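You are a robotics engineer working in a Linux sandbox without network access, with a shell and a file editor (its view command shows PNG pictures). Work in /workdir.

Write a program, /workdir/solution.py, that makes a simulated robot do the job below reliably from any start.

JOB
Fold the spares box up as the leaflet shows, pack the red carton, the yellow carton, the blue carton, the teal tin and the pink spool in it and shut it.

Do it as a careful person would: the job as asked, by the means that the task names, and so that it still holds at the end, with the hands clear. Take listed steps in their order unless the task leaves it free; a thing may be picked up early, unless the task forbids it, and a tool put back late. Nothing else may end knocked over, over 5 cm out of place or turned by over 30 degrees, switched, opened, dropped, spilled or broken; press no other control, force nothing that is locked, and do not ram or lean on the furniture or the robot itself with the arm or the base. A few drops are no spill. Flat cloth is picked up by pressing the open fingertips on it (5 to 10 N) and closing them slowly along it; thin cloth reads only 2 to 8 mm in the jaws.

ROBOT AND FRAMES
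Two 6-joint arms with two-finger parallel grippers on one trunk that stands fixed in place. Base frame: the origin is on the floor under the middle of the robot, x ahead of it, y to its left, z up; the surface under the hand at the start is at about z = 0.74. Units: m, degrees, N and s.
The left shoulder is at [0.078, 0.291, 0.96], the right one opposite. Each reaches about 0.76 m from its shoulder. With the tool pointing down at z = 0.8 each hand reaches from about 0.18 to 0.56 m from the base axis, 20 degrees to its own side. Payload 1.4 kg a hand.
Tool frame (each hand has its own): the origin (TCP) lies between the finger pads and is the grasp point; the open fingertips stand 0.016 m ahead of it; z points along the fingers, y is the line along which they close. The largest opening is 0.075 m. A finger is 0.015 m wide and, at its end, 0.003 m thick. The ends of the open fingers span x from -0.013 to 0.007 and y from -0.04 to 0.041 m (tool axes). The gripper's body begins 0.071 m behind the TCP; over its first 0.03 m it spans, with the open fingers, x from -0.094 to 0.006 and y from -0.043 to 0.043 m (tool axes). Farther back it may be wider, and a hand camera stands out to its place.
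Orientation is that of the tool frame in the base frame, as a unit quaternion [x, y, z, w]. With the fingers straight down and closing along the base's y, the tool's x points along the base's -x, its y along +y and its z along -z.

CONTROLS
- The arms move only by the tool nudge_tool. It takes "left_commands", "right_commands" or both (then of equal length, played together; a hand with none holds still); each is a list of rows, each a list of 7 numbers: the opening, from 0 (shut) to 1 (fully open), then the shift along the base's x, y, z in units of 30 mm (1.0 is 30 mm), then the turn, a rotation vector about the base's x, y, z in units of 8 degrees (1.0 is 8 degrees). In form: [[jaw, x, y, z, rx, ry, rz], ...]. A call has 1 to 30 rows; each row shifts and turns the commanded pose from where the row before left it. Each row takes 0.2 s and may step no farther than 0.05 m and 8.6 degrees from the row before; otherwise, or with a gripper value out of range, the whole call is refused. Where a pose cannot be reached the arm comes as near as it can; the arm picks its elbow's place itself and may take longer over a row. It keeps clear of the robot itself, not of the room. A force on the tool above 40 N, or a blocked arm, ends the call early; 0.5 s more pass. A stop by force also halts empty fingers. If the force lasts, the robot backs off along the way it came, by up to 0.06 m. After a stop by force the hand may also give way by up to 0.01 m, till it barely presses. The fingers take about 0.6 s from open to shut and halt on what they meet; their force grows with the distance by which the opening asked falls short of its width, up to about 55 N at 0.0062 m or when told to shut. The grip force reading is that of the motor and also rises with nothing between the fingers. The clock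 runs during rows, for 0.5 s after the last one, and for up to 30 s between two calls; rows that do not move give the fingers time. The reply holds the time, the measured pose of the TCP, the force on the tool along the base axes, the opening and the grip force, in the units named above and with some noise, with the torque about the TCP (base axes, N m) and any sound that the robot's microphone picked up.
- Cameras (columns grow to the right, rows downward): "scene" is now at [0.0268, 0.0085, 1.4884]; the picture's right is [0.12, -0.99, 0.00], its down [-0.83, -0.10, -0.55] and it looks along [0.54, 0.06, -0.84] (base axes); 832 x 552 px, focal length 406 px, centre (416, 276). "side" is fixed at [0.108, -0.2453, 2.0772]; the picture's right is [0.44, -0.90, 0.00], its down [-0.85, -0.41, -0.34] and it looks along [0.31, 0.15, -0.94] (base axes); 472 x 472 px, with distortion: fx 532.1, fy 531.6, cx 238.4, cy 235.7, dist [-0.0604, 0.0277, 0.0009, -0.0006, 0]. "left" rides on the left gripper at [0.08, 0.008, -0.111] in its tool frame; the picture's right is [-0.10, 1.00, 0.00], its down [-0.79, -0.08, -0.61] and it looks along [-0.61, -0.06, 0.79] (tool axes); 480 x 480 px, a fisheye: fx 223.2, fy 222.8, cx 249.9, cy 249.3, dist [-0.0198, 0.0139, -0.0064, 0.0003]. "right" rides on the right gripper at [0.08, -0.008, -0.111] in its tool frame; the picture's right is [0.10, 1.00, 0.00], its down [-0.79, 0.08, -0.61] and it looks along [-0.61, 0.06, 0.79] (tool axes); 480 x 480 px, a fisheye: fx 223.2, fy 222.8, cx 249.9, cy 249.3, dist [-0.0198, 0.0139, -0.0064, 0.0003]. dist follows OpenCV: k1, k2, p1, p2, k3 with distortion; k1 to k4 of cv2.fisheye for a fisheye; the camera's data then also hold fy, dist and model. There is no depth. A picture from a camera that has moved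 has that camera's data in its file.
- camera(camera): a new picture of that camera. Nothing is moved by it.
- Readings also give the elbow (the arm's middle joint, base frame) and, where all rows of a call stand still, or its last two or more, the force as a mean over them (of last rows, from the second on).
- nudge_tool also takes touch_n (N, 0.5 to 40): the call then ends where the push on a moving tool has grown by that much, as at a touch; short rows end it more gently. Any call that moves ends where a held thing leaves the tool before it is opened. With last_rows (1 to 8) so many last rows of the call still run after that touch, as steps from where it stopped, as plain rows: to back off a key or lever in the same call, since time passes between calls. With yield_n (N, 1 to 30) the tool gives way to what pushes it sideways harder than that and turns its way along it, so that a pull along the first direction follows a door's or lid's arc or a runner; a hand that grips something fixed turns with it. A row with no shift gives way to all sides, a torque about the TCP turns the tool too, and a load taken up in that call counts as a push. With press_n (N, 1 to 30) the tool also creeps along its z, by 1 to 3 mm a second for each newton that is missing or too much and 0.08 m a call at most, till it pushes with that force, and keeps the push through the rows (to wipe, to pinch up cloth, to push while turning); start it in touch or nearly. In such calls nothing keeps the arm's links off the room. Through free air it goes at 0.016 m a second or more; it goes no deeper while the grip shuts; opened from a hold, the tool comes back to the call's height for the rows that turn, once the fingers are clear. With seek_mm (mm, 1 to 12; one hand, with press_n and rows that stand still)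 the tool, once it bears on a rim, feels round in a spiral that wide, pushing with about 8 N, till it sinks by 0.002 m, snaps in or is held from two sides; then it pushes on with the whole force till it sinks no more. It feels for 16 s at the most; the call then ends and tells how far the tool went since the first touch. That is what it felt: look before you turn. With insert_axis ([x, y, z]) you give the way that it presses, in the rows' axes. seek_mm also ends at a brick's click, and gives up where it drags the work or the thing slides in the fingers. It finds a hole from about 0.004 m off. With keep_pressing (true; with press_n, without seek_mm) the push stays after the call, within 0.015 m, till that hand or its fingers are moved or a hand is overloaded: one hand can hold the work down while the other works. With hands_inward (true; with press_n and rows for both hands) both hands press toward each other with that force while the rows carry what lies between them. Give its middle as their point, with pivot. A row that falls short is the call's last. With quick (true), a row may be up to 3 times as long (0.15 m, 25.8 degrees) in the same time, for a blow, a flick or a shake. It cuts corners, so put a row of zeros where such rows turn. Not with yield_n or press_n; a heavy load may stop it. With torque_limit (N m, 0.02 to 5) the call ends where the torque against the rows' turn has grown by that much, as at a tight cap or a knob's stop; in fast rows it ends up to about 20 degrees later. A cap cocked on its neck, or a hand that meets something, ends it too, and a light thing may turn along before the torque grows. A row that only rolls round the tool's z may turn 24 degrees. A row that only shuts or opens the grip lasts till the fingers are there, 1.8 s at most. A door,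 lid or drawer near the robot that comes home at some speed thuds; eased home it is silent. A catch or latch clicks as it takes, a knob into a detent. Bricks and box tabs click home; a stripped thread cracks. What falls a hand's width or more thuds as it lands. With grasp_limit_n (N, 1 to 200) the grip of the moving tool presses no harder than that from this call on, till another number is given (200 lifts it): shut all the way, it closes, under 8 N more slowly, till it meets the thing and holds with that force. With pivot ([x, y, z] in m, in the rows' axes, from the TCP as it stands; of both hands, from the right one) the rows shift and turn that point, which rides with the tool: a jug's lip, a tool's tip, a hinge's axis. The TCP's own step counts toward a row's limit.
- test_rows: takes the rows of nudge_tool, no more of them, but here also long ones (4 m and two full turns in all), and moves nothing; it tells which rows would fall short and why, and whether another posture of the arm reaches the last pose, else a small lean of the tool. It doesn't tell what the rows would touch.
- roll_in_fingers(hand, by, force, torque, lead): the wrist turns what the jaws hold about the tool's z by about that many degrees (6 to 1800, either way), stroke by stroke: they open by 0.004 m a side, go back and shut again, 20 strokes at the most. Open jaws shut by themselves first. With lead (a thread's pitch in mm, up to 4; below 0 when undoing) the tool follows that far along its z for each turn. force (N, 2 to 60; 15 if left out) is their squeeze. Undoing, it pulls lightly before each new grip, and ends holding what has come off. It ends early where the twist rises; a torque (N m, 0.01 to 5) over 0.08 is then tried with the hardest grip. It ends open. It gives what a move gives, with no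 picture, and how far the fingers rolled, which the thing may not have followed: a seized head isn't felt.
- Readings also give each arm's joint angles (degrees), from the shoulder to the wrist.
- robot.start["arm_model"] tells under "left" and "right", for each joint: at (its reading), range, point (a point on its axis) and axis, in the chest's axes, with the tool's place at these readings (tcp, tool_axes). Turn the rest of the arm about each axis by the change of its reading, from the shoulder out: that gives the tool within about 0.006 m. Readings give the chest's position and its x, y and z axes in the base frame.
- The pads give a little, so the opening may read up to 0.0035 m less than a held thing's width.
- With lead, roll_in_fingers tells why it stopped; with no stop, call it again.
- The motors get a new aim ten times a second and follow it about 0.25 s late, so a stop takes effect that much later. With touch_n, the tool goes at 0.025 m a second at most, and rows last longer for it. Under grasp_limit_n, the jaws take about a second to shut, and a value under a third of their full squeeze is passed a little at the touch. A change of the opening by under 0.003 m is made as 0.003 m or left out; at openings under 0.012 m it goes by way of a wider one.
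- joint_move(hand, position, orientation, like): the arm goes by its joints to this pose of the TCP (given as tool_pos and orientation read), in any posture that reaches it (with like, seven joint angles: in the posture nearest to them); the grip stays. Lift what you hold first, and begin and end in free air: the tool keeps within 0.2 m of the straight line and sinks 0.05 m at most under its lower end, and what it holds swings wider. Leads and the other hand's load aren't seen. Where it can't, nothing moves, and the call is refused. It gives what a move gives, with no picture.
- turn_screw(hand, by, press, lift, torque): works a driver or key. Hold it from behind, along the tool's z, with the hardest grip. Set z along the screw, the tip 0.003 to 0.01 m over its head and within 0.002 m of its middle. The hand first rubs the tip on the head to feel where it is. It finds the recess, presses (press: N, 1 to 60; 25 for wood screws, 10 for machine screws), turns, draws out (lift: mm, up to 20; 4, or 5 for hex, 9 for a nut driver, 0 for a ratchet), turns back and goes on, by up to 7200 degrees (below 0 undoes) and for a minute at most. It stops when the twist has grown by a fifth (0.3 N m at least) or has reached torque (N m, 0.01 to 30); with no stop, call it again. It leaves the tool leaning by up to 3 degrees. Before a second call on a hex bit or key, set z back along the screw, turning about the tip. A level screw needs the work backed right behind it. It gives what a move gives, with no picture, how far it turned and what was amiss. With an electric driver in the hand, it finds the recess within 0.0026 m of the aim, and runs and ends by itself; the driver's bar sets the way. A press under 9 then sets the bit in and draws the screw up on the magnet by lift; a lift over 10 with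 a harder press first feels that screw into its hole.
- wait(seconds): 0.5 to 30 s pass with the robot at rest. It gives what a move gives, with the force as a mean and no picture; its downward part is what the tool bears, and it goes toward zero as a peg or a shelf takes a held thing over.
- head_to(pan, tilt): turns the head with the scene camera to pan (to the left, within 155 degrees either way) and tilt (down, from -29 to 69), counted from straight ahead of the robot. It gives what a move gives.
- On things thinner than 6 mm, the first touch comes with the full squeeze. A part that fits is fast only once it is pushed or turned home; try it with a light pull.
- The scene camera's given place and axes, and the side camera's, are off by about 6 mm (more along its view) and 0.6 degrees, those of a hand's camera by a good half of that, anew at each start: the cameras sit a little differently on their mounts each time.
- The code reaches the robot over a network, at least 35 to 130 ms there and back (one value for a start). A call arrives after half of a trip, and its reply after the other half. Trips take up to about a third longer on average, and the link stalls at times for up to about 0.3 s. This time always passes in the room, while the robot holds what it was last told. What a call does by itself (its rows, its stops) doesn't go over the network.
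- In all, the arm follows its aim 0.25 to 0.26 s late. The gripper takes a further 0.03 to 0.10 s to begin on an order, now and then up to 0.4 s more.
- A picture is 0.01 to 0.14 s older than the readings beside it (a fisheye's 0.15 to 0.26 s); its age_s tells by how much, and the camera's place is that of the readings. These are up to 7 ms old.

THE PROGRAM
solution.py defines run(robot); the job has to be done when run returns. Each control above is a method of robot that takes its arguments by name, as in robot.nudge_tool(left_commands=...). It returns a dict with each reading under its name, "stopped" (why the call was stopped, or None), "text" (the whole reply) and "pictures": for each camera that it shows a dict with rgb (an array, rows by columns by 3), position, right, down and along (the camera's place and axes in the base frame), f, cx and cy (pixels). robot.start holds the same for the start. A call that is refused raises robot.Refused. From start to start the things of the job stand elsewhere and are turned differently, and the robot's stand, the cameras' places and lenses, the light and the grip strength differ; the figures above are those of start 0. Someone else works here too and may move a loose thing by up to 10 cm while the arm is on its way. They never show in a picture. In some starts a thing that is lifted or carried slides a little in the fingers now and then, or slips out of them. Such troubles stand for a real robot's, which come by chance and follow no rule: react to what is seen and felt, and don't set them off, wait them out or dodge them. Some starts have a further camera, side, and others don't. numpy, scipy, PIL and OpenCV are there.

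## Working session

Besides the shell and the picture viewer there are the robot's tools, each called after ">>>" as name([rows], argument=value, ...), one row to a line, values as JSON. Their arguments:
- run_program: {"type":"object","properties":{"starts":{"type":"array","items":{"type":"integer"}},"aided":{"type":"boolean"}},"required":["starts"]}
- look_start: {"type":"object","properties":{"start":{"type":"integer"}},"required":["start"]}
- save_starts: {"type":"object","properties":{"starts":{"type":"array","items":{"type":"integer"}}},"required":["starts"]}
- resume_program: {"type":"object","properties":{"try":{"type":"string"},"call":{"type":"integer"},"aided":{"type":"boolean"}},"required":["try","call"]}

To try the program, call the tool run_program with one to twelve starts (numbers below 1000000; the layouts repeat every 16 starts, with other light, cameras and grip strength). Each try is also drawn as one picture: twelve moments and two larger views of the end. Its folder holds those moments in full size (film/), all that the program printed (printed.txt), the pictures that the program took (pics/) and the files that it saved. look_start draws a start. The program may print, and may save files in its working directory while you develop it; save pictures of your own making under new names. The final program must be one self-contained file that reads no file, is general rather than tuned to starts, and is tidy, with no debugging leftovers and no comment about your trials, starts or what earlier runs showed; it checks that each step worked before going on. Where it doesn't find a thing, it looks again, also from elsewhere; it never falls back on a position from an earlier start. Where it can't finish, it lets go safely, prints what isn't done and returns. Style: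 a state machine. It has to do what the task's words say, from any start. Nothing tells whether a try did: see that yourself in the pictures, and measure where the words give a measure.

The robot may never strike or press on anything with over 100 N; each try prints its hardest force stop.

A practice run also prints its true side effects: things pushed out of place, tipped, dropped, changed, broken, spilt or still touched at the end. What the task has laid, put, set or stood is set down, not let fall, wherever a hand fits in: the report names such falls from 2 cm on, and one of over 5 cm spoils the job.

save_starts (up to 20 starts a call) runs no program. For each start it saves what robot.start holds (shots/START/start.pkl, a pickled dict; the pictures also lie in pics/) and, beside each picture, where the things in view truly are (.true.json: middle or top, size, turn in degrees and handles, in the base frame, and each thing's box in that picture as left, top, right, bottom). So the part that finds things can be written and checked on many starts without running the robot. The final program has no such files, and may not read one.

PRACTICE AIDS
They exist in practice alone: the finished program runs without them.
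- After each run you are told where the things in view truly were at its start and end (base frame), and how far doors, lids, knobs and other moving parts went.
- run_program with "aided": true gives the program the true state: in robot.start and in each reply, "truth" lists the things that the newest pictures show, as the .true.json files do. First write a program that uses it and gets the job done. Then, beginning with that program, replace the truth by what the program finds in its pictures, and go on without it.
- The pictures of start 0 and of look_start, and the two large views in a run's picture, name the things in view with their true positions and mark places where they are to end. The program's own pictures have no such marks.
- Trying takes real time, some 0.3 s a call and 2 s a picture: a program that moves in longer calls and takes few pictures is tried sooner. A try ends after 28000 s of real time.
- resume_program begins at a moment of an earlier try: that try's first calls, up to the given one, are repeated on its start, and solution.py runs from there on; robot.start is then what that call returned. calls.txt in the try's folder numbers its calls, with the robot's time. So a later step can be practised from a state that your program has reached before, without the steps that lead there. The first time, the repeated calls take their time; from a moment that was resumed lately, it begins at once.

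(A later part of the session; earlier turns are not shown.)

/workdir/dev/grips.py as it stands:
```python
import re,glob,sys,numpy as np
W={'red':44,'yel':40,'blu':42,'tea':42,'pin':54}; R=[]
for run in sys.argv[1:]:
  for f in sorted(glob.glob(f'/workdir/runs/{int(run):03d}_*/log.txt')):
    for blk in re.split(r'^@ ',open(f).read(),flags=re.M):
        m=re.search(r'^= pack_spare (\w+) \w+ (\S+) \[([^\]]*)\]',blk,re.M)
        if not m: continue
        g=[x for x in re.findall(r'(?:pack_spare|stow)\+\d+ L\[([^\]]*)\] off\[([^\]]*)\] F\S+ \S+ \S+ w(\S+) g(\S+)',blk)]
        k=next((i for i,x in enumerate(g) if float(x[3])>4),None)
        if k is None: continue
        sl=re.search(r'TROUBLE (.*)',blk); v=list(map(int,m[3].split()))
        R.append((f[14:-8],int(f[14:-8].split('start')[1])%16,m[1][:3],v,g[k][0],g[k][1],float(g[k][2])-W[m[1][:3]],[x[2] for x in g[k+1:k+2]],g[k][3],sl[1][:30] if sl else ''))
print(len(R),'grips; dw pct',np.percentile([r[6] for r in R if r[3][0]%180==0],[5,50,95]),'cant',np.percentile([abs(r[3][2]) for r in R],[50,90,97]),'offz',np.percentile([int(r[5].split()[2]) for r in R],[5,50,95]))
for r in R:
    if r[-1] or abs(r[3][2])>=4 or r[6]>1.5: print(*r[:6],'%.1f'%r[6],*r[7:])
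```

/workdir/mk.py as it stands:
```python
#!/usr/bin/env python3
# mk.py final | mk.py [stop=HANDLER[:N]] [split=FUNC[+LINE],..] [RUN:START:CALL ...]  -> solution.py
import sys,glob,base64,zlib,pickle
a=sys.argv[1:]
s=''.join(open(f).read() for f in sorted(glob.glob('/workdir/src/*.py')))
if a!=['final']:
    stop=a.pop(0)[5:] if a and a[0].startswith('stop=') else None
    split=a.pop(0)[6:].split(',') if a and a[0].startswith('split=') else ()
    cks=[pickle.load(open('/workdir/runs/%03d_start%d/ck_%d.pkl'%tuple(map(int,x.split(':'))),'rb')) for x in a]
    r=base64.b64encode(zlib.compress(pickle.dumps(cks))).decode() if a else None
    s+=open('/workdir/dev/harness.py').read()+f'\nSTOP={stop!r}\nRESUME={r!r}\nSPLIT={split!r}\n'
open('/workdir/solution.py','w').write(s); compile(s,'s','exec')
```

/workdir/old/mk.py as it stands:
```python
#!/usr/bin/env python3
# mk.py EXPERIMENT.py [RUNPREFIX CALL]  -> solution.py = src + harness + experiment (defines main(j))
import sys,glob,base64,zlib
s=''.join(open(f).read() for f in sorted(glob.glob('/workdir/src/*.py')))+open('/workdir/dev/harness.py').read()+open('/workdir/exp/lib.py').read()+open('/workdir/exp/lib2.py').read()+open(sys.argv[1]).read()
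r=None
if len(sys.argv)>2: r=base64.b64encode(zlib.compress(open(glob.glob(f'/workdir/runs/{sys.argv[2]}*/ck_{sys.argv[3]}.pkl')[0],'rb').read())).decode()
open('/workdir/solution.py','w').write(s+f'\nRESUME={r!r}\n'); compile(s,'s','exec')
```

>>> run_program(starts=[78,30,60,28,29,86], aided=true)

```text
start 78: the program ran to its end; ended at 1733 s after 744 calls; force stops 1, the hardest at 40 N; side effects: none; picture: runs/113_start78/film.png
truly, at the start (base frame, m): spares box middle [0.348, -0.234, 0.741], turned 179.0 degrees; red carton middle [0.229, 0.063, 0.751], turned -99.0 degrees; spares box inside top [0.348, -0.235, 0.743], turned 179.0 degrees; yellow carton middle [0.339, 0.069, 0.751], turned -97.0 degrees; blue carton middle [0.427, 0.086, 0.751], turned -105.0 degrees; teal tin middle [0.272, 0.161, 0.751], turned -117.0 degrees; pink spool middle [0.36, 0.175, 0.748], turned -87.0 degrees; spares box front wall middle [0.351, -0.117, 0.741], turned to -0.0 degrees (shut 90.0, open 0.0); spares box wall top middle [0.352, -0.09, 0.741], turned to -0.0 degrees (shut 90.0, open 0.0); spares box inner wall middle [0.353, -0.062, 0.741], turned to 0.0 degrees (shut 90.0, open 0.0); spares box right front ear middle [0.225, -0.113, 0.741], turned to -0.0 degrees (shut 90.0, open 0.0); spares box right side middle [0.222, -0.23, 0.741], turned to 0.0 degrees (shut 90.0, open 0.0); spares box left front ear middle [0.477, -0.119, 0.741], turned to -0.0 degrees (shut 90.0, open 0.0); spares box left side middle [0.474, -0.237, 0.741], turned to 0.0 degrees (shut 90.0, open 0.0); spares box back wall middle [0.345, -0.35, 0.741], turned to -0.0 degrees (shut 90.0, open 0.0); spares box right back ear middle [0.219, -0.346, 0.741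], turned to 0.0 degrees (shut 90.0, open 0.0)
truly, at the end (base frame, m): spares box middle [0.437, -0.106, 0.741], turned 165.0 degrees; red carton middle [0.442, -0.072, 0.754], turned -105.0 degrees; yellow carton middle [0.389, -0.057, 0.754], turned -106.0 degrees; blue carton middle [0.502, -0.094, 0.754], turned -105.0 degrees; teal tin middle [0.384, -0.135, 0.754], turned -120.0 degrees; pink spool middle [0.457, -0.157, 0.751], turned -130.0 degrees
truly, parts that move: spares box front wall turns from 90 (shut) to 0 (open) degrees: -0 at the start, -2.8 to 90.5 on the way, 89.4 at the end; spares box wall top turns from 90 (shut) to 0 (open) degrees: -0 at the start, -0.3 to 96.6 on the way, 88 at the end; spares box inner wall turns from 90 (shut) to 0 (open) degrees: 0 at the start, 0 to 108.5 on the way, 91.1 at the end; spares box right front ear turns from 90 (shut) to 0 (open) degrees: -0 at the start, -74.8 to 154.7 on the way, 89.6 at the end; spares box right side turns from 90 (shut) to 0 (open) degrees: 0 at the start, 0 to 160.9 on the way, 89.8 at the end; spares box left front ear turns from 90 (shut) to 0 (open) degrees: -0 at the start, -77.2 to 161.6 on the way, 89.6 at the end; spares box left side turns from 90 (shut) to 0 (open) degrees: 0 at the start, 0 to 160.8 on the way, 89.5 at the end; spares box back wall turns from 90 (shut) to 0 (open) degrees: -0 at the start, -1 to 90.5 on the way, 89.6 at the end
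The box is folded, packed and shut.

start 30: the program ran to its end; ended at 1789 s after 760 calls; force stops 0; side effects: none; picture: runs/113_start30/film.png
truly, at the start (base frame, m): spares box middle [0.348, -0.234, 0.741], turned 179.0 degrees; red carton middle [0.229, 0.063, 0.751], turned -99.0 degrees; spares box inside top [0.348, -0.235, 0.743], turned 179.0 degrees; yellow carton middle [0.339, 0.069, 0.751], turned -97.0 degrees; blue carton middle [0.427, 0.086, 0.751], turned -105.0 degrees; teal tin middle [0.272, 0.161, 0.751], turned -117.0 degrees; pink spool middle [0.36, 0.175, 0.748], turned -87.0 degrees; spares box front wall middle [0.351, -0.118, 0.741], turned to -0.0 degrees (shut 90.0, open 0.0); spares box wall top middle [0.352, -0.09, 0.741], turned to -0.0 degrees (shut 90.0, open 0.0); spares box inner wall middle [0.353, -0.062, 0.741], turned to 0.0 degrees (shut 90.0, open 0.0); spares box right front ear middle [0.225, -0.113, 0.741], turned to -0.0 degrees (shut 90.0, open 0.0); spares box left front ear middle [0.477, -0.12, 0.741], turned to -0.0 degrees (shut 90.0, open 0.0); spares box right side middle [0.222, -0.231, 0.741], turned to 0.0 degrees (shut 90.0, open 0.0); spares box left side middle [0.474, -0.237, 0.741], turned to 0.0 degrees (shut 90.0, open 0.0); spares box back wall middle [0.345, -0.35, 0.741], turned to -0.0 degrees (shut 90.0, open 0.0); spares box right back ear middle [0.219, -0.346, 0.741], turned to 0.0 degrees (shut 90.0, open 0.0)
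truly, at the end (base frame, m): spares box middle [0.428, -0.106, 0.741], turned 166.0 degrees; red carton middle [0.438, -0.073, 0.754], turned -104.0 degrees; yellow carton middle [0.379, -0.058, 0.754], turned -104.0 degrees; blue carton middle [0.493, -0.092, 0.754], turned -103.0 degrees; teal tin middle [0.378, -0.138, 0.754], turned -107.0 degrees; pink spool middle [0.453, -0.159, 0.751], turned -130.0 degrees
truly, parts that move: spares box front wall turns from 90 (shut) to 0 (open) degrees: -0 at the start, -0.6 to 90.5 on the way, 89.4 at the end; spares box wall top turns from 90 (shut) to 0 (open) degrees: -0 at the start, -0.3 to 97.2 on the way, 85 at the end; spares box inner wall turns from 90 (shut) to 0 (open) degrees: 0 at the start, 0 to 111 on the way, 94.1 at the end; spares box right front ear turns from 90 (shut) to 0 (open) degrees: -0 at the start, -78.9 to 157.6 on the way, 89.6 at the end; spares box left front ear turns from 90 (shut) to 0 (open) degrees: -0 at the start, -77.9 to 160.8 on the way, 89.6 at the end; spares box right side turns from 90 (shut) to 0 (open) degrees: 0 at the start, 0 to 161.5 on the way, 90 at the end; spares box left side turns from 90 (shut) to 0 (open) degrees: 0 at the start, 0 to 160.9 on the way, 89.9 at the end; spares box back wall turns from 90 (shut) to 0 (open) degrees: -0 at the start, -0.6 to 90.5 on the way, 87.4 at the end
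The box is folded, packed and shut.

start 60: the program ran to its end; ended at 1797 s after 770 calls; force stops 0; side effects: none; picture: runs/113_start60/film.png
truly, at the start (base frame, m): spares box middle [0.499, -0.279, 0.741], turned 164.0 degrees; red carton middle [0.364, -0.008, 0.751], turned -109.0 degrees; spares box inside top [0.499, -0.28, 0.743], turned 164.0 degrees; yellow carton middle [0.509, 0.046, 0.751], turned -110.0 degrees; blue carton middle [0.609, -0.011, 0.751], turned -81.0 degrees; teal tin middle [0.421, 0.096, 0.751], turned -119.0 degrees; pink spool middle [0.546, 0.124, 0.748], turned -99.0 degrees; spares box right side middle [0.378, -0.245, 0.741], turned to 0.0 degrees (shut 90.0, open 0.0); spares box right front ear middle [0.409, -0.131, 0.741], turned to -0.0 degrees (shut 90.0, open 0.0); spares box right back ear middle [0.347, -0.356, 0.741], turned to 0.0 degrees (shut 90.0, open 0.0); spares box front wall middle [0.53, -0.167, 0.741], turned to -0.0 degrees (shut 90.0, open 0.0); spares box wall top middle [0.538, -0.14, 0.741], turned to -0.0 degrees (shut 90.0, open 0.0); spares box inner wall middle [0.545, -0.113, 0.741], turned to 0.0 degrees (shut 90.0, open 0.0); spares box back wall middle [0.468, -0.391, 0.741], turned to -0.0 degrees (shut 90.0, open 0.0); spares box right lid wing middle [0.325, -0.469, 0.741], turned to 0.0 degrees (shut 90.0, open 0.0); spares box lid middle [0.438, -0.497, 0.741], turned to 0.0 degrees (shut 90.0, open 0.0)
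truly, at the end (base frame, m): spares box middle [0.378, -0.081, 0.741], turned 175.0 degrees; red carton middle [0.379, -0.045, 0.754], turned -95.0 degrees; yellow carton middle [0.322, -0.042, 0.754], turned -95.0 degrees; blue carton middle [0.441, -0.053, 0.754], turned -96.0 degrees; teal tin middle [0.332, -0.119, 0.754], turned -150.0 degrees; pink spool middle [0.412, -0.126, 0.751], turned -149.0 degrees
truly, parts that move: spares box right side turns from 90 (shut) to 0 (open) degrees: 0 at the start, 0 to 161.5 on the way, 89.9 at the end; spares box right front ear turns from 90 (shut) to 0 (open) degrees: -0 at the start, -78.9 to 157.7 on the way, 89.6 at the end; spares box right back ear turns from 90 (shut) to 0 (open) degrees: 0 at the start, -78.9 to 161.4 on the way, 89.6 at the end; spares box front wall turns from 90 (shut) to 0 (open) degrees: -0 at the start, -0.6 to 90.5 on the way, 89.4 at the end; spares box wall top turns from 90 (shut) to 0 (open) degrees: -0 at the start, -0.4 to 97.9 on the way, 87.9 at the end; spares box inner wall turns from 90 (shut) to 0 (open) degrees: 0 at the start, -0.2 to 109 on the way, 91.3 at the end; spares box back wall turns from 90 (shut) to 0 (open) degrees: -0 at the start, -0.9 to 90.5 on the way, 89.8 at the end; spares box right lid wing turns from 90 (shut) to 0 (open) degrees: 0 at the start, -0.4 to 158.3 on the way, 90.6 at the end
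The box is folded, packed and shut.

start 28: the program ran to its end; ended at 1780 s after 760 calls; force stops 0; side effects: none; picture: runs/113_start28/film.png
truly, at the start (base frame, m): spares box middle [0.499, -0.279, 0.741], turned 164.0 degrees; red carton middle [0.364, -0.008, 0.751], turned -109.0 degrees; spares box inside top [0.499, -0.28, 0.743], turned 164.0 degrees; yellow carton middle [0.509, 0.046, 0.751], turned -110.0 degrees; blue carton middle [0.609, -0.011, 0.751], turned -81.0 degrees; teal tin middle [0.421, 0.096, 0.751], turned -119.0 degrees; pink spool middle [0.546, 0.124, 0.748], turned -99.0 degrees; spares box right side middle [0.378, -0.245, 0.741], turned to 0.0 degrees (shut 90.0, open 0.0); spares box right back ear middle [0.347, -0.356, 0.741], turned to 0.0 degrees (shut 90.0, open 0.0); spares box right front ear middle [0.409, -0.131, 0.741], turned to -0.0 degrees (shut 90.0, open 0.0); spares box front wall middle [0.53, -0.167, 0.741], turned to -0.0 degrees (shut 90.0, open 0.0); spares box back wall middle [0.468, -0.391, 0.741], turned to -0.0 degrees (shut 90.0, open 0.0); spares box wall top middle [0.538, -0.14, 0.741], turned to -0.0 degrees (shut 90.0, open 0.0); spares box right lid wing middle [0.325, -0.469, 0.741], turned to 0.0 degrees (shut 90.0, open 0.0); spares box inner wall middle [0.545, -0.113, 0.741], turned to 0.0 degrees (shut 90.0, open 0.0); spares box lid middle [0.438, -0.497, 0.741], turned to 0.0 degrees (shut 90.0, open 0.0)
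truly, at the end (base frame, m): spares box middle [0.364, -0.079, 0.741], turned -176.0 degrees; red carton middle [0.363, -0.045, 0.754], turned -87.0 degrees; yellow carton middle [0.304, -0.051, 0.754], turned 94.0 degrees; blue carton middle [0.422, -0.04, 0.754], turned -84.0 degrees; teal tin middle [0.326, -0.121, 0.754], turned -125.0 degrees; pink spool middle [0.406, -0.118, 0.751], turned -152.0 degrees; spares box right back ear middle [0.296, -0.172, 0.766], turned to 89.5 degrees (shut 90.0, open 0.0)
truly, parts that move: spares box right side turns from 90 (shut) to 0 (open) degrees: 0 at the start, 0 to 161.5 on the way, 89.7 at the end; spares box right back ear turns from 90 (shut) to 0 (open) degrees: 0 at the start, -78.9 to 161.4 on the way, 89.5 at the end; spares box right front ear turns from 90 (shut) to 0 (open) degrees: -0 at the start, -78.9 to 156.1 on the way, 89.6 at the end; spares box front wall turns from 90 (shut) to 0 (open) degrees: -0 at the start, -1.4 to 90.5 on the way, 89.4 at the end; spares box back wall turns from 90 (shut) to 0 (open) degrees: -0 at the start, -0.3 to 90.5 on the way, 88.6 at the end; spares box wall top turns from 90 (shut) to 0 (open) degrees: -0 at the start, -0 to 97.6 on the way, 87.5 at the end; spares box right lid wing turns from 90 (shut) to 0 (open) degrees: 0 at the start, -0.3 to 157.8 on the way, 90.3 at the end; spares box inner wall turns from 90 (shut) to 0 (open) degrees: 0 at the start, 0 to 110.8 on the way, 91.6 at the end
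Trouble while packing the spares: the teal tin isn't where it was seen
The box is folded, packed and shut.

start 29: the program ran to its end; ended at 1630 s after 704 calls; force stops 0; side effects: none; picture: runs/113_start29/film.png
truly, at the start (base frame, m): spares box middle [0.452, -0.198, 0.741], turned 168.0 degrees; red carton middle [0.317, 0.13, 0.751], turned -77.0 degrees; spares box inside top [0.451, -0.2, 0.743], turned 168.0 degrees; yellow carton middle [0.456, 0.123, 0.751], turned -89.0 degrees; blue carton middle [0.563, 0.09, 0.751], turned -109.0 degrees; teal tin middle [0.412, 0.198, 0.751], turned -73.0 degrees; pink spool middle [0.49, 0.212, 0.748], turned -100.0 degrees; spares box right side middle [0.328, -0.172, 0.741], turned to 0.0 degrees (shut 90.0, open 0.0); spares box right front ear middle [0.353, -0.057, 0.741], turned to -0.0 degrees (shut 90.0, open 0.0); spares box right back ear middle [0.304, -0.285, 0.741], turned to 0.0 degrees (shut 90.0, open 0.0); spares box front wall middle [0.476, -0.085, 0.741], turned to -0.0 degrees (shut 90.0, open 0.0); spares box wall top middle [0.482, -0.057, 0.741], turned to -0.0 degrees (shut 90.0, open 0.0); spares box inner wall middle [0.487, -0.03, 0.741], turned to 0.0 degrees (shut 90.0, open 0.0); spares box back wall middle [0.428, -0.312, 0.741], turned to -0.0 degrees (shut 90.0, open 0.0); spares box right lid wing middle [0.29, -0.4, 0.741], turned to 0.0 degrees (shut 90.0, open 0.0); spares box left side middle [0.575, -0.225, 0.741], turned to 0.0 degrees (shut 90.0, open 0.0)
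truly, at the end (base frame, m): spares box middle [0.386, -0.055, 0.741], turned 172.0 degrees; red carton middle [0.392, -0.019, 0.754], turned -95.0 degrees; spares box inside top [0.386, -0.056, 0.743], turned 172.0 degrees; yellow carton middle [0.333, -0.013, 0.754], turned -98.0 degrees; blue carton middle [0.451, -0.029, 0.754], turned -98.0 degrees; teal tin middle [0.339, -0.088, 0.754], turned -135.0 degrees; pink spool middle [0.419, -0.102, 0.751], turned -160.0 degrees; spares box right front ear middle [0.327, 0.043, 0.766], turned to 89.6 degrees (shut 90.0, open 0.0)
truly, parts that move: spares box right side turns from 90 (shut) to 0 (open) degrees: 0 at the start, 0 to 161.1 on the way, 89.4 at the end; spares box right front ear turns from 90 (shut) to 0 (open) degrees: -0 at the start, -78.8 to 156.5 on the way, 89.6 at the end; spares box right back ear turns from 90 (shut) to 0 (open) degrees: 0 at the start, -78.8 to 160.6 on the way, 89.6 at the end; spares box front wall turns from 90 (shut) to 0 (open) degrees: -0 at the start, -1.6 to 90.6 on the way, 89.4 at the end; spares box wall top turns from 90 (shut) to 0 (open) degrees: -0 at the start, -0.2 to 97.4 on the way, 87.3 at the end; spares box inner wall turns from 90 (shut) to 0 (open) degrees: 0 at the start, 0 to 110.7 on the way, 91.8 at the end; spares box back wall turns from 90 (shut) to 0 (open) degrees: -0 at the start, -0.4 to 90.5 on the way, 89.5 at the end; spares box right lid wing turns from 90 (shut) to 0 (open) degrees: 0 at the start, 0 to 158.4 on the way, 90.3 at the end
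The box is folded, packed and shut.

start 86: the program ran to its end; ended at 1639 s after 698 calls; force stops 0; side effects: none; picture: runs/113_start86/film.png
truly, at the start (base frame, m): spares box middle [0.45, -0.1, 0.741], turned 170.0 degrees; red carton middle [0.325, 0.161, 0.751], turned -89.0 degrees; spares box inside top [0.45, -0.102, 0.743], turned 170.0 degrees; yellow carton middle [0.414, 0.178, 0.751], turned -103.0 degrees; blue carton middle [0.528, 0.202, 0.751], turned -96.0 degrees; teal tin middle [0.364, 0.268, 0.751], turned -100.0 degrees; pink spool middle [0.458, 0.274, 0.748], turned -93.0 degrees; spares box right side middle [0.326, -0.078, 0.741], turned to 0.0 degrees (shut 90.0, open 0.0); spares box right front ear middle [0.347, 0.037, 0.741], turned to -0.0 degrees (shut 90.0, open 0.0); spares box right back ear middle [0.306, -0.192, 0.741], turned to 0.0 degrees (shut 90.0, open 0.0); spares box front wall middle [0.471, 0.014, 0.741], turned to -0.0 degrees (shut 90.0, open 0.0); spares box wall top middle [0.476, 0.041, 0.741], turned to -0.0 degrees (shut 90.0, open 0.0); spares box back wall middle [0.43, -0.215, 0.741], turned to -0.0 degrees (shut 90.0, open 0.0); spares box inner wall middle [0.481, 0.068, 0.741], turned to 0.0 degrees (shut 90.0, open 0.0); spares box right lid wing middle [0.296, -0.307, 0.741], turned to 0.0 degrees (shut 90.0, open 0.0); spares box lid middle [0.41, -0.324, 0.741], turned to 0.0 degrees (shut 90.0, open 0.0)
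truly, at the end (base frame, m): spares box middle [0.381, -0.058, 0.741], turned 170.0 degrees; red carton middle [0.389, -0.024, 0.754], turned -99.0 degrees; yellow carton middle [0.329, -0.018, 0.754], turned 80.0 degrees; blue carton middle [0.447, -0.037, 0.754], turned 80.0 degrees; teal tin middle [0.333, -0.092, 0.754], turned -174.0 degrees; pink spool middle [0.412, -0.105, 0.751], turned -159.0 degrees
truly, parts that move: spares box right side turns from 90 (shut) to 0 (open) degrees: 0 at the start, 0 to 161.2 on the way, 89.4 at the end; spares box right front ear turns from 90 (shut) to 0 (open) degrees: -0 at the start, -78.9 to 154.9 on the way, 89.6 at the end; spares box right back ear turns from 90 (shut) to 0 (open) degrees: 0 at the start, -78.9 to 160.9 on the way, 89.6 at the end; spares box front wall turns from 90 (shut) to 0 (open) degrees: -0 at the start, -3.2 to 90.9 on the way, 89.4 at the end; spares box wall top turns from 90 (shut) to 0 (open) degrees: -0 at the start, -0.4 to 97.5 on the way, 88 at the end; spares box back wall turns from 90 (shut) to 0 (open) degrees: -0 at the start, -0.7 to 90.5 on the way, 89.9 at the end; spares box inner wall turns from 90 (shut) to 0 (open) degrees: 0 at the start, 0 to 110 on the way, 91.1 at the end; spares box right lid wing turns from 90 (shut) to 0 (open) degrees: 0 at the start, 0 to 157.2 on the way, 90.2 at the end
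Trouble while packing the spares: the red carton isn't where it was seen
The box is folded, packed and shut.
```

```bash
cd /workdir; grep -h END runs/113_*/log.txt | cut -c1-150; python3 dev/grips.py 113; for s in 78 30 60 28; do echo $s; grep -E "^= pack_spare (red|blu)|square_up|pack_spare\+20" runs/113_start$s/log.txt | cut -c1-110 | head -12; done; grep -B1 -A2 -E "^! .*(force|40)" runs/113_start78/log.txt | cut -c1-170; grep -B2 TROUBLE runs/113_start86/log.txt | cut -c1-130
```

```text
# END 760 t=1779 cpu 241 SHUT Wn=90 Fl=86 L=94 BEn=90 BW=89 Wf=90 Sn=90 BEf=90 FEn=90 FW=89 WT=88 IW=92 FEf=90 Sf=89 box=[364 -79 4]
# END 704 t=1629 cpu 194 SHUT Fl=88 Wn=90 L=93 BEn=90 Wf=90 BW=90 BEf=90 Sn=89 WT=87 FW=89 IW=92 FEf=90 Sf=90 FEn=90 box=[386 -55 -8]
# END 760 t=1788 cpu 206 SHUT Wn=91 Fl=87 L=93 BEn=89 BW=88 Wf=91 BEf=89 Sn=90 IW=94 WT=85 FW=89 FEf=90 Sf=90 FEn=90 box=[428 -106 -14]
# END 770 t=1796 cpu 225 SHUT Wn=91 Fl=88 L=92 BEn=90 BW=90 Wf=90 Sn=90 BEf=90 FEn=90 FW=89 WT=88 IW=91 FEf=90 Sf=89 box=[378 -81 -5]
# END 744 t=1731 cpu 208 SHUT Wn=90 Fl=88 L=93 BEn=90 BW=90 Wf=91 BEf=90 Sn=90 IW=91 WT=88 FEf=90 FW=89 Sf=90 FEn=90 box=[437 -106 -15]
# END 698 t=1638 cpu 173 SHUT Fl=88 Wn=90 L=92 Wf=89 BEn=90 WT=88 IW=91 FW=89 FEf=90 Sf=89 FEn=90 Sn=89 BW=90 BEf=90 box=[381 -58 -10]
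36 grips; dw pct [-1.2   -0.45   2.645] cant [ 1.  10.5 12. ] offz [-3.5 -1.   1. ]
113_start28 12 yel [0, 15, 4, -3, 21, -2, 21] 127 170 7 -1 1 -3 0.3 ['40.3'] 12 
113_start28 12 blu [180, 37, -14, 3, 20, 7, 33] 213 91 10 0 -2 0 2.4 [] 12 
113_start28 12 blu [180, 30, -9, 3, 17, 0, 21] 192 101 8 1 0 -1 1.0 [] 9 
113_start29 13 blu [180, 15, -6, 4, 20, 0, 20] 156 167 10 -3 0 -5 0.2 [] 11 
113_start30 14 red [180, 32, 12, 1, 13, 0, 20] -237 114 9 0 1 1 3.4 [] 7 
113_start30 14 blu [270, 27, 1, 4, 19, 0, 21] 31 166 10 1 -1 -1 18.9 ['60.9'] 11 
113_start60 12 blu [180, 38, -12, 4, 20, 1, 21] 225 98 12 -3 3 -2 2.0 [] 9 
113_start60 12 blu [180, 32, -6, 3, 20, 0, 20] 200 111 9 -3 0 -3 0.1 ['42.1'] 9 
113_start78 14 red [180, 32, 12, 1, 13, 0, 20] -246 107 10 -1 0 -1 3.1 [] 11 
113_start78 14 blu [270, 28, 1, 4, 17, 0, 22] 0 178 8 -2 0 -1 19.4 ['61.4'] 7 
78
= pack_spare red carton 8.9/2 [180 32 12 1 13 0 20] at [440 -103 -15] {'lbody': 2} 
    596 pack_spare+20 L[-246 107 10] off[-1 0 -1] F[0 0 0] w47.1 g11 L=1 BW=30
    plan  square_up 0.5/0 [-1 24 8] at [440 -103 -15]  0s
    597 square_up+10 L[-222 115 12] off[-1 2 -2] F[0 -1 -1] w46.9 g11 L=8 BW=24
    598 square_up+11 L[-222 115 10] off[0 2 -1] F[0 0 1] w57.0 g0 
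= pack_spare red carton 0.1/0 [180 19 1 0 19 -3 21] at [440 -103 -15]  
    611 pack_spare+20 L[-221 115 5] off[-1 1 -1] F[-1 0 2] w43.5 g14 
    631 pack_spare+20 L[-141 142 7] off[-2 0 -2] F[0 1 0] w39.6 g12 
= pack_spare blue carton 8.4/2 [270 28 1 4 17 0 22] at [440 -103 -15] {'lthings': 2} 
    652 pack_spare+20 L[0 178 8] off[-2 0 -1] F[0 0 1] w61.4 g7 
    669 pack_spare+20 L[-229 213 5] off[-2 -1 0] F[0 -1 0] w41.5 g6 
    689 pack_spare+20 L[-148 251 5] off[-1 0 -1] F[0 1 1] w52.9 g12 
30
= pack_spare red carton 9.6/2 [180 32 12 1 13 0 20] at [431 -104 -15] {'lbody': 2} 
    611 pack_spare+20 L[-237 114 9] off[0 1 1] F[1 -1 1] w47.4 g7 
    plan  square_up 0.6/0 [-2 25 8] at [431 -104 -15]  0s
    612 square_up+10 L[-212 123 11] off[0 0 1] F[0 0 -1] w45.7 g9 L=7 BW=25
    613 square_up+11 L[-212 123 9] off[3 0 3] F[0 0 0] w56.7 g0 
= pack_spare red carton 0.1/0 [180 19 3 0 19 0 20] at [431 -104 -15]  
    628 pack_spare+20 L[-212 122 5] off[0 -2 -1] F[0 -1 0] w44.1 g7 
    647 pack_spare+20 L[-131 148 7] off[-1 -1 -2] F[-1 0 1] w39.4 g13 
= pack_spare blue carton 7.9/2 [270 27 1 4 19 0 21] at [431 -104 -15] {'lthings': 2} 
    667 pack_spare+20 L[31 166 10] off[1 -1 -1] F[1 0 2] w60.9 g11 
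    684 pack_spare+20 L[-218 221 5] off[-2 0 -1] F[0 0 -1] w41.1 g11 
    702 pack_spare+20 L[-136 256 4] off[-1 1 1] F[0 0 -1] w53.1 g7 
60
= pack_spare red carton 0.1/0 [180 21 0 0 20 0 20] at [418 -147 13]  moved
    605 pack_spare+20 L[-20 155 5] off[-1 1 -2] F[0 0 0] w43.4 g12 
    625 pack_spare+20 L[136 177 7] off[-1 2 -5] F[1 -1 0] w39.5 g14 
= pack_spare blue carton 15.2/4 [180 38 -12 4 20 1 21] at [419 -147 12] {'lthings': 4} 
    646 pack_spare+20 L[225 98 12] off[-3 3 -2] F[-1 1 0] w44.0 g9 
    plan  square_up 0.9/0 [18 -21 9] at [418 -147 13]  0s
    647 square_up+10 L[204 107 14] off[-3 4 -3] F[-1 2 0] w43.0 g8 BW=25
    648 square_up+11 L[204 107 12] off[-2 3 -1] F[0 1 0] w62.3 g0 
= pack_spare blue carton 8.3/4 [180 32 -6 3 20 0 20] at [418 -147 13] {'lthings': 4} 
    663 pack_spare+20 L[200 111 9] off[-3 0 -3] F[1 -2 2] w42.1 g9 
    683 pack_spare+20 L[59 243 7] off[-1 2 -3] F[0 1 2] w41.5 g13 
    717 pack_spare+20 L[152 225 6] off[-1 -1 1] F[-1 0 0] w52.4 g8 
28
= pack_spare red carton 0.1/0 [180 21 0 0 20 0 24] at [430 -148 14]  moved
    576 pack_spare+20 L[-32 156 4] off[-1 1 -1] F[0 1 0] w44.1 g11 
    594 pack_spare+20 L[127 170 7] off[-1 1 -3] F[1 -1 2] w40.3 g12 
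= pack_spare blue carton 17.5/4 [180 37 -14 3 20 7 33] at [430 -149 14] {'lthings': 4} 
    614 pack_spare+20 L[213 91 10] off[0 -2 0] F[0 0 0] w44.4 g12 
    plan  square_up 0.9/0 [18 -21 10] at [430 -149 14]  0s
    615 square_up+10 L[192 100 12] off[2 0 0] F[1 0 1] w43.7 g8 
    616 square_up+11 L[192 100 10] off[3 1 3] F[-1 0 0] w62.3 g0 
= pack_spare blue carton 8.8/3 [180 30 -9 3 17 0 21] at [430 -149 14] {'lthings': 3} 
    629 pack_spare+20 L[192 101 8] off[1 0 -1] F[-1 1 1] w43.0 g9 
    plan  square_up 0.2/0 [9 -8 1] at [431 -149 14]  0s
    630 square_up+10 L[183 102 10] off[2 0 -2] F[1 -1 0] w43.0 g8 
    379 sink+4 L[-1 63 7] off[-3 -9 -2] F[2 1 6] w34.7 g4 IW=55 WT=94 FW=90
! 380 ['stopped in row 13 (right hand): the force on the tool passed its limit at 40 N (the readings are from after the stop); the commanded pose is now the measured one'
    382 roll_over+33 L[-1 85 8] off[-8 -6 -1] F[-2 4 2] w13.4 g4 IW=108 WT=69 box=[398 -180 0]
! 383 ['stopped in row 6 (left hand): the held thing left the tool; the commanded pose is now the measured one']
    541 pack_spare+13 L[-190 213 41] off[0 0 0] F[-1 1 0] w63.8 g0 
    spare 158 hand red carton [-243 295] 0.58 h22 err[-3 1 2]
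# TROUBLE the red carton isn't where it was seen close_look<pack_spare
```

```bash
cd /workdir; ./mk.py final; cp solution.py final_113.py; rm -rf src_113; cp -r src src_113; wc solution.py; grep -n -i -E "truth|open\(|pickle|debug|trial|start [0-9]|TODO|imwrite|np\.save" solution.py; awk 'length>140' solution.py | wc -l; sed -n 1,30p solution.py
```

```text
  2479  15139 127481 solution.py
1
"""Folds the spares box, packs the five spares in it and shuts it.

Lengths are in millimetres and angles in degrees, except where the robot is addressed.
Box frame: origin on the table under the middle of the box's floor, u (x) toward the far side,
v (y) toward the front wall, z up.
"""
import re
from collections import Counter
from contextlib import suppress
from enum import Enum
from itertools import product

import cv2
import numpy as np
from numpy.lib.stride_tricks import sliding_window_view
from scipy import ndimage
from scipy.optimize import least_squares
from scipy.spatial.transform import Rotation

X, Y, Z = np.eye(3)
TABLE_Z = 740.0


# ---------------------------------------------------------------- geometry

def vec(*values):
    return np.array(values, float)


def unit(v):
```

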